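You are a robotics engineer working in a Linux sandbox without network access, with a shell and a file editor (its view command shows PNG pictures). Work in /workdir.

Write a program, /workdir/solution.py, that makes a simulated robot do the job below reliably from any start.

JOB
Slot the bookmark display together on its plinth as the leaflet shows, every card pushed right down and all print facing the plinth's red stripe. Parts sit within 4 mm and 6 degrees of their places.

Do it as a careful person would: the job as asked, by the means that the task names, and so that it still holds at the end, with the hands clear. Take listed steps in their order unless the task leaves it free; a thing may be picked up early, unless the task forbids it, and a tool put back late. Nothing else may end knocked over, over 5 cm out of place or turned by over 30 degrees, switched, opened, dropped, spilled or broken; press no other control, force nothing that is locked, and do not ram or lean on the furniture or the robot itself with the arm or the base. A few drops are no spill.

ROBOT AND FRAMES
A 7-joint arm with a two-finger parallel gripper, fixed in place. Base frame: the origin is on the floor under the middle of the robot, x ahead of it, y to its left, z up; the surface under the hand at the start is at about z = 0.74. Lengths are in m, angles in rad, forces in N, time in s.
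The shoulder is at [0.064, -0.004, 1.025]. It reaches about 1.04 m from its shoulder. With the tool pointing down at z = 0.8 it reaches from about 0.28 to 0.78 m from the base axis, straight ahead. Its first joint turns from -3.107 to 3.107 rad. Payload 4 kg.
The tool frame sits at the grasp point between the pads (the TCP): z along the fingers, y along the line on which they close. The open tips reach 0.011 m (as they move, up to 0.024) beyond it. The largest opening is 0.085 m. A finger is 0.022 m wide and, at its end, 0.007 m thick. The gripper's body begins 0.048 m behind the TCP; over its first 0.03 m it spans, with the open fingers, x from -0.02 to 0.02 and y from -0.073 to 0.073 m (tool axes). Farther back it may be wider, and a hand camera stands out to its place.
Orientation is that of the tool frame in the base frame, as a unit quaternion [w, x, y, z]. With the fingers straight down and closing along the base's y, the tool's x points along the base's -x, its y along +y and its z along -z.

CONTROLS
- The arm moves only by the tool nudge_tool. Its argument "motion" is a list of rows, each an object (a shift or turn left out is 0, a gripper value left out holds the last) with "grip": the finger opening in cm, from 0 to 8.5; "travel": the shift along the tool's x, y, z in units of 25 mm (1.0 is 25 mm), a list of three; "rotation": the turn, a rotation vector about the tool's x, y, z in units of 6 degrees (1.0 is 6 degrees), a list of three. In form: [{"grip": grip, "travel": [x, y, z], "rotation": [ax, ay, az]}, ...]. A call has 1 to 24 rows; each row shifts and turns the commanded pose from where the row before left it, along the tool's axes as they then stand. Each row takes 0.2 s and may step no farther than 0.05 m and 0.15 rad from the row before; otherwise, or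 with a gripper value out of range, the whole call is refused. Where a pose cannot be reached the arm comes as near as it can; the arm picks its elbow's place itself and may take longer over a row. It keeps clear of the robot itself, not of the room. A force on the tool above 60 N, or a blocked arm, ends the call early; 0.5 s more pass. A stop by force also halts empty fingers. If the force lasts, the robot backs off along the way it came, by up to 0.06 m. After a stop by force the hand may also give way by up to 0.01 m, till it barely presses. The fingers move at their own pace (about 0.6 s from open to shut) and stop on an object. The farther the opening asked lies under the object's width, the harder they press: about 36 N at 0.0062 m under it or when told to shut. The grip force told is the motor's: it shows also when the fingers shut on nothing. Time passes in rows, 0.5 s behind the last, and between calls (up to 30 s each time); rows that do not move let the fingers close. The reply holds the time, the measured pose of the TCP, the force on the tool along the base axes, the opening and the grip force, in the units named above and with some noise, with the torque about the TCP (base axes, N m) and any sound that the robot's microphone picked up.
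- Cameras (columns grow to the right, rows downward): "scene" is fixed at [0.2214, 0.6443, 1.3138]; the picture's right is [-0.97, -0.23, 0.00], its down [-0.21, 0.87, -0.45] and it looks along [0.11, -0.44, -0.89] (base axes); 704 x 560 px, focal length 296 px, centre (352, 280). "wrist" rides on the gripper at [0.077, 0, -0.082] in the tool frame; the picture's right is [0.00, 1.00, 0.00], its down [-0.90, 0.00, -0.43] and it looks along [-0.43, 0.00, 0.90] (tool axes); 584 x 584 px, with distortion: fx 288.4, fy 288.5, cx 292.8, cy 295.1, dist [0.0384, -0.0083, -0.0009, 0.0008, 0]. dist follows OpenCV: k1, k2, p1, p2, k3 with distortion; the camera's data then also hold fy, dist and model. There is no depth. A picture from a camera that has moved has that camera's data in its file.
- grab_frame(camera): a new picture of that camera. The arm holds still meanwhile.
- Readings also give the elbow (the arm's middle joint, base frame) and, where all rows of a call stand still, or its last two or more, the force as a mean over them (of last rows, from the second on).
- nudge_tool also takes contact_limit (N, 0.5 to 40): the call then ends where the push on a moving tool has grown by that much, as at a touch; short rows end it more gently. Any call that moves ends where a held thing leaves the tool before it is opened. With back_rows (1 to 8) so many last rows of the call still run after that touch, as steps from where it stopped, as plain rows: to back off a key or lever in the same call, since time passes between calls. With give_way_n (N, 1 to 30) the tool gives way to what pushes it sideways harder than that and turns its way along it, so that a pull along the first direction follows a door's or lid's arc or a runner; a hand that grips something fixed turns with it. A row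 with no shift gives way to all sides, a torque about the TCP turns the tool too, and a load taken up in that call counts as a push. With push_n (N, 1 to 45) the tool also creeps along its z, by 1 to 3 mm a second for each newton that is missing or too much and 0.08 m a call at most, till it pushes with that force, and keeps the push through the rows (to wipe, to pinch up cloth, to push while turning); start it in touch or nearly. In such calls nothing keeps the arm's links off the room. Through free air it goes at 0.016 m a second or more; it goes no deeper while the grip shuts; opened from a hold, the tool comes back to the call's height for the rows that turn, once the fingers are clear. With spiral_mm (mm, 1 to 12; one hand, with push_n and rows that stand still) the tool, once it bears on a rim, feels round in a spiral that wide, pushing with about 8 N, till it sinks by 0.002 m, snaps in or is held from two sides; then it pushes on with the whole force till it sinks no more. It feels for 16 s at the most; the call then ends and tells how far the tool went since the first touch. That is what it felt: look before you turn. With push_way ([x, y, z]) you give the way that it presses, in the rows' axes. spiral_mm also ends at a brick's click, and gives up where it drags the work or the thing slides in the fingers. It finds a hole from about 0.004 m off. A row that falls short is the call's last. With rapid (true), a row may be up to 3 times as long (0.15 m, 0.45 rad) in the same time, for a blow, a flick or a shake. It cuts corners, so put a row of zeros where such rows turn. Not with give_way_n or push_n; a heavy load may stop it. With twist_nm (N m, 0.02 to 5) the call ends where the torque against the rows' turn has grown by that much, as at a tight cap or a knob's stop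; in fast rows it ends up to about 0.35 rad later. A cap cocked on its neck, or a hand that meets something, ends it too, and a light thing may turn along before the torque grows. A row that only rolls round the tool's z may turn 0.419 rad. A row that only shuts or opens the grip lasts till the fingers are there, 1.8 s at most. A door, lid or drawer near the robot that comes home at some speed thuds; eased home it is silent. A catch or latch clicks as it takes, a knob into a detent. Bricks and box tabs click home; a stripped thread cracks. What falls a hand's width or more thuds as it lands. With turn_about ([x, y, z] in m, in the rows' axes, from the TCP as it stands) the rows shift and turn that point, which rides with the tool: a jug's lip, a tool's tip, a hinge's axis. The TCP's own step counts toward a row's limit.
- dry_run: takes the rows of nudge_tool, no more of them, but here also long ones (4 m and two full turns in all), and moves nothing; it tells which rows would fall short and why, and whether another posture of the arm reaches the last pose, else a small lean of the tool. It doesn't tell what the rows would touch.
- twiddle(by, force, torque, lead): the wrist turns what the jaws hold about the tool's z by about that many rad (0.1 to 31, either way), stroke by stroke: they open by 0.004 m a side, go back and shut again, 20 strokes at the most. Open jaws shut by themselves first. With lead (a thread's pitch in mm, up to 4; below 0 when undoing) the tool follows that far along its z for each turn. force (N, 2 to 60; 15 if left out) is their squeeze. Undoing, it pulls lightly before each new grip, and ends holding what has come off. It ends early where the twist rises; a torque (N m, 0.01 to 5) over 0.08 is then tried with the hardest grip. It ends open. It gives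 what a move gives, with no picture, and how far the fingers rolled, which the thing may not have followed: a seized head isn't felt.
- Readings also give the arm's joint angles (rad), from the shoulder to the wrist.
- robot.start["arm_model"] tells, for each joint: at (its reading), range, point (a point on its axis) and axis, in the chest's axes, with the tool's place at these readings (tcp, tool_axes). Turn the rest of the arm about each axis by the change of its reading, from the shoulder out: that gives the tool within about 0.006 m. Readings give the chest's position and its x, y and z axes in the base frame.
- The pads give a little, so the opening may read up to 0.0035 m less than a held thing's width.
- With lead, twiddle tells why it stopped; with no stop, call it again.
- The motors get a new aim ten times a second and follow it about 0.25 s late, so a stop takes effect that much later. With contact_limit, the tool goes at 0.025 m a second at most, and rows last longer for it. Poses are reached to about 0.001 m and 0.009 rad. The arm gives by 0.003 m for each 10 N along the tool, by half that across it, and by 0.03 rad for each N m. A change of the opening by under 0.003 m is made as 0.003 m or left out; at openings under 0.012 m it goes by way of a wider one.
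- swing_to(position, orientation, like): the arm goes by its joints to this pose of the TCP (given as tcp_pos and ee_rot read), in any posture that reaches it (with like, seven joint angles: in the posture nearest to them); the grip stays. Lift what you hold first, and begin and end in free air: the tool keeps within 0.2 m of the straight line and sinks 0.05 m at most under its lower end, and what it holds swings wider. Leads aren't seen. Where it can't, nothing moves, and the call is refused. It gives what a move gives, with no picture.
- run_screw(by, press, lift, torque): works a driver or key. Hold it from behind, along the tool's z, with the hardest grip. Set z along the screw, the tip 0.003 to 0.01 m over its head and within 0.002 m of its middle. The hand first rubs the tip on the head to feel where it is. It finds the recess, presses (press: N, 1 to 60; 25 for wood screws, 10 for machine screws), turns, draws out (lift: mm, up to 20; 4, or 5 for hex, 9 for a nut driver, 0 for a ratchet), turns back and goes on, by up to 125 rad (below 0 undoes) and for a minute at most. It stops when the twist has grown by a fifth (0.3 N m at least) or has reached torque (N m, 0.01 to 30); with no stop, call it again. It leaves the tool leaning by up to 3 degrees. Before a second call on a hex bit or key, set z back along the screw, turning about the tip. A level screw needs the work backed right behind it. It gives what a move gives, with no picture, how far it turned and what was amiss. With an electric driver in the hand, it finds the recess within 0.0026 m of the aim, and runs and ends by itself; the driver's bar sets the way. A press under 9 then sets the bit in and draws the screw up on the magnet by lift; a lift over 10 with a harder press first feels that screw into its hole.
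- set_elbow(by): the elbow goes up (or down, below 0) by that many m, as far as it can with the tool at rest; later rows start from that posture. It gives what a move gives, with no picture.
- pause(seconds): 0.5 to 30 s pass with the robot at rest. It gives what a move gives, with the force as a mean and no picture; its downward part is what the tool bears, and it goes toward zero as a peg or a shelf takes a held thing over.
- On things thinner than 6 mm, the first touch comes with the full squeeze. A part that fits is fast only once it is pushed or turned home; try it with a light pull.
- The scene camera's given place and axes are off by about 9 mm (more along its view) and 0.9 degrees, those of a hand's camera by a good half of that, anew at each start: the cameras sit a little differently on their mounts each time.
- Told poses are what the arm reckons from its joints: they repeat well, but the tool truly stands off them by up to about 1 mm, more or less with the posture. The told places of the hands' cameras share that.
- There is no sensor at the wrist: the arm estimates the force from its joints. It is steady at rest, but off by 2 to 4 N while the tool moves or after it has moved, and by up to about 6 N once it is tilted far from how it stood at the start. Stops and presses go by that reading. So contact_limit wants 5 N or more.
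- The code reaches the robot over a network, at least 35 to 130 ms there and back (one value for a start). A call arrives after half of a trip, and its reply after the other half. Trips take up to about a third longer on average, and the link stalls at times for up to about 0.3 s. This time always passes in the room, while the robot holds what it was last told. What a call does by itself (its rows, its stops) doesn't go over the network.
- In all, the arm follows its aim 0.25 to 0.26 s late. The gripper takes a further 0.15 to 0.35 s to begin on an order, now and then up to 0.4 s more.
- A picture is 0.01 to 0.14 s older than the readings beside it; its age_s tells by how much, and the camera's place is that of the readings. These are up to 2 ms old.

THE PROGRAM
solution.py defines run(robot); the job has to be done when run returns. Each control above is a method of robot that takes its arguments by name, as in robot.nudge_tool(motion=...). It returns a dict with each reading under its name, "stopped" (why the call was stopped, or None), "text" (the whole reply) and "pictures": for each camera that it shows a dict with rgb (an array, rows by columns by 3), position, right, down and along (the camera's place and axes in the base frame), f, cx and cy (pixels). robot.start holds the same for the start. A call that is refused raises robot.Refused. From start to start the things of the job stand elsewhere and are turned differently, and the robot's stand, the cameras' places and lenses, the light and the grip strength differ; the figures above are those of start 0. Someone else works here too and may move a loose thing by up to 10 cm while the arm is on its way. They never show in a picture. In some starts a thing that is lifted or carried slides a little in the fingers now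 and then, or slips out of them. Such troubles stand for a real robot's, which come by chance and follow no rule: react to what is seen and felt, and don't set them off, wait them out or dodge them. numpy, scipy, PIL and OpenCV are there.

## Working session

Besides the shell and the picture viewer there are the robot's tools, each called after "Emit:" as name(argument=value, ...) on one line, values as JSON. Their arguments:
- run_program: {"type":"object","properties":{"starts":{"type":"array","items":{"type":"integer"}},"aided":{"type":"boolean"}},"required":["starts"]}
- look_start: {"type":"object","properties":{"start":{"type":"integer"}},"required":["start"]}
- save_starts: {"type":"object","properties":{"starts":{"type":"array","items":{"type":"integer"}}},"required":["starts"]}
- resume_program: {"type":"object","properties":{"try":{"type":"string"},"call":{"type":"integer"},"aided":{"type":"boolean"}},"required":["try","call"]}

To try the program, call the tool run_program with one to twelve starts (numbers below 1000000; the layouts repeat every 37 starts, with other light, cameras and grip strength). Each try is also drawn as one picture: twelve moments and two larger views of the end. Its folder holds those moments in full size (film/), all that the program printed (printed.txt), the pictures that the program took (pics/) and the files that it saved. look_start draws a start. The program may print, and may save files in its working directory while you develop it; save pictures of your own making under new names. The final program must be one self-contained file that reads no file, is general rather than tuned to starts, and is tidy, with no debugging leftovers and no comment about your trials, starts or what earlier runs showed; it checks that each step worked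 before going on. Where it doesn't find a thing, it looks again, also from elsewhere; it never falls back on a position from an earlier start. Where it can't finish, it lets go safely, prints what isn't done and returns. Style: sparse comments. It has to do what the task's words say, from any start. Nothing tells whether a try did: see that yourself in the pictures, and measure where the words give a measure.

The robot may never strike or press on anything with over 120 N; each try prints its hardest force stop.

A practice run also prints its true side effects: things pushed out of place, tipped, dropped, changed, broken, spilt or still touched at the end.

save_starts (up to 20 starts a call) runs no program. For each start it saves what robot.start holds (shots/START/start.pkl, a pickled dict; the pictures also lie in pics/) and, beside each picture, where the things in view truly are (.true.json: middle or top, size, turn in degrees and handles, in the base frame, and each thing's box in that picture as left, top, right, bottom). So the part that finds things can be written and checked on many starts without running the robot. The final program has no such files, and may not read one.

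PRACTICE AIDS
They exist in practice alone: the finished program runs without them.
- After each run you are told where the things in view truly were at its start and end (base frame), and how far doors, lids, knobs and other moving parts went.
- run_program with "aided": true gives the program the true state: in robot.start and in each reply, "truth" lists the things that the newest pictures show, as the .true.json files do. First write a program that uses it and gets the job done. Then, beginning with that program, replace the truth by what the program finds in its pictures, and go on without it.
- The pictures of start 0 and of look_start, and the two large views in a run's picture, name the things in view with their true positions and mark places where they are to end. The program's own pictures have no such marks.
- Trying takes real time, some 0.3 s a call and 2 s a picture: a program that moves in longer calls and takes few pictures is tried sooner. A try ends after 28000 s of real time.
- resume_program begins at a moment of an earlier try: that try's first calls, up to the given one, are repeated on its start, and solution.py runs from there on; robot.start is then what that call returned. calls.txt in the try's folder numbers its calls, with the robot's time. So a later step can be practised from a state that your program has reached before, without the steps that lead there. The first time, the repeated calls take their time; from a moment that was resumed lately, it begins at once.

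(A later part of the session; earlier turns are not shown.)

View /workdir/runs/118_start124/film.png

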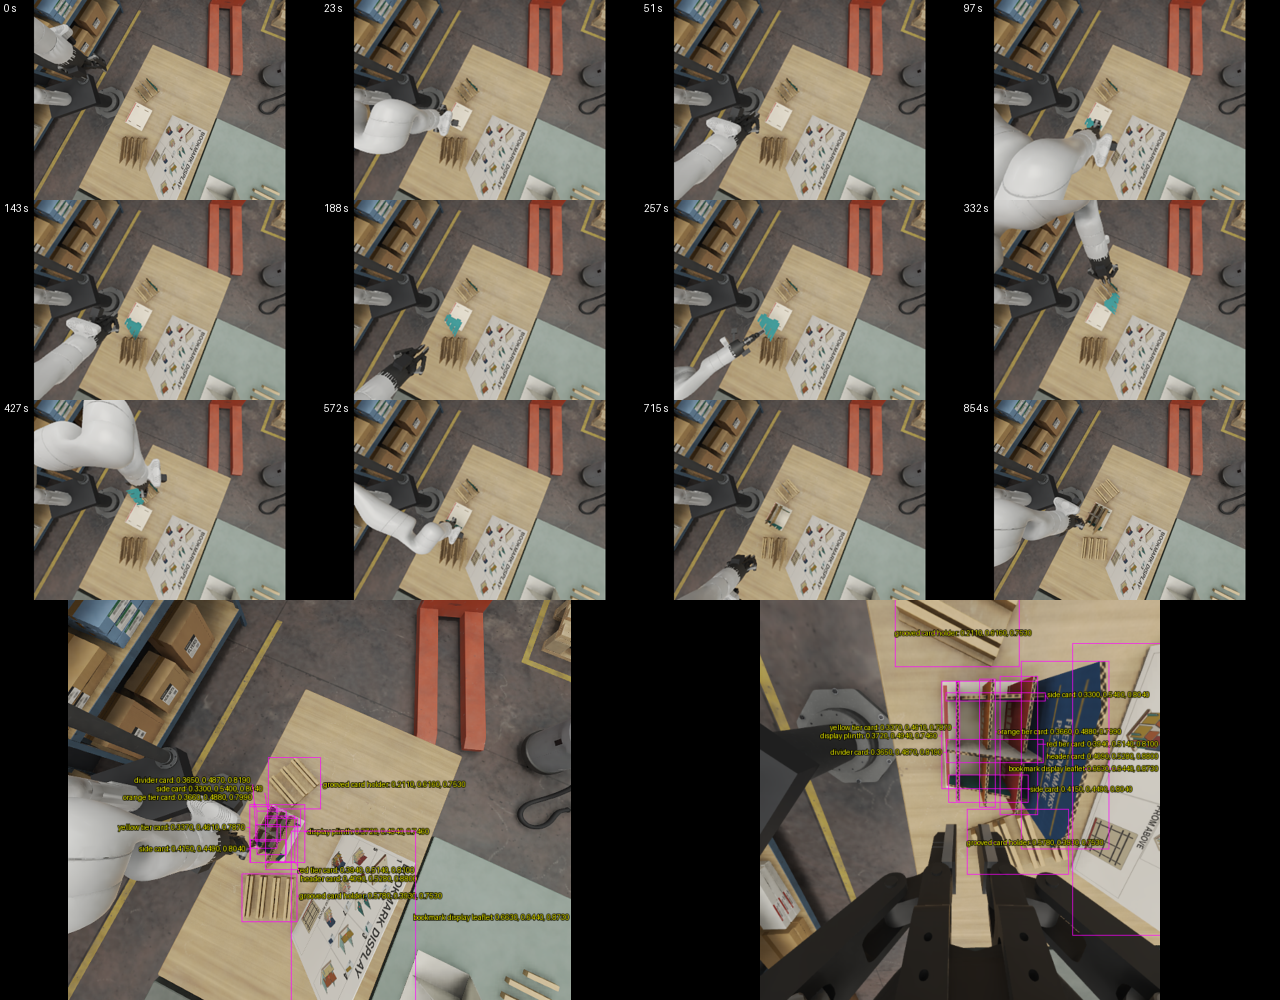

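View /workdir/runs/118_start118/film.png

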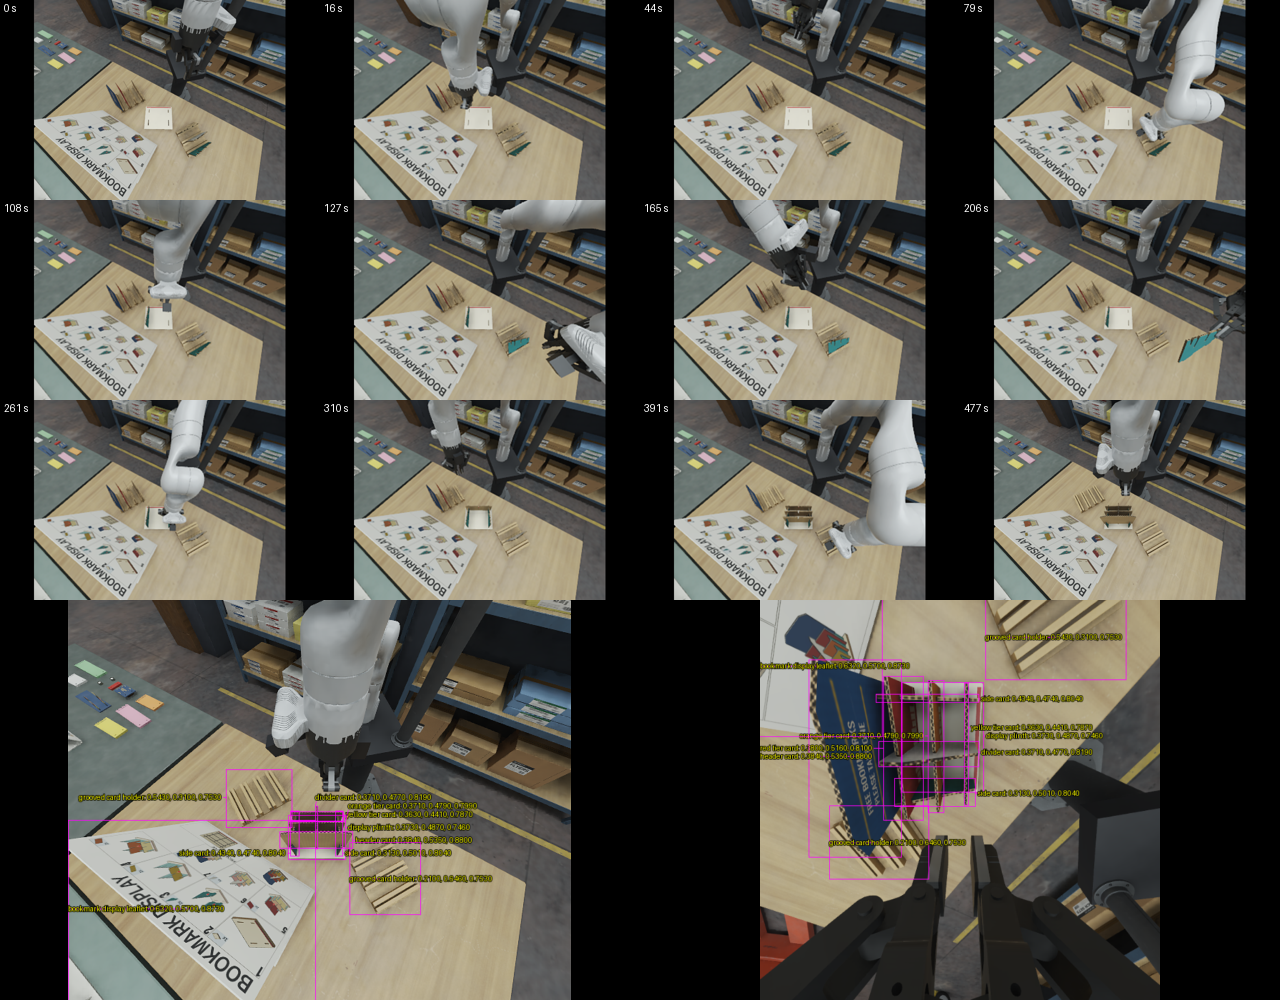

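```bash
cd /workdir && cmp solution.py runs/118_start125/solution.py && echo "solution.py is the tested file"; sed -n 56,66p runs/118_start118/calls.txt
```

```text
solution.py is the tested file
56 120.1 s grab_frame
57 121.4 s nudge_tool
58 121.5 s grab_frame
59 123.9 s nudge_tool
60 125.1 s nudge_tool
61 126.9 s nudge_tool
62 127.9 s nudge_tool
63 136.4 s swing_to
64 136.5 s grab_frame
65 141.8 s swing_to
66 141.9 s grab_frame
```

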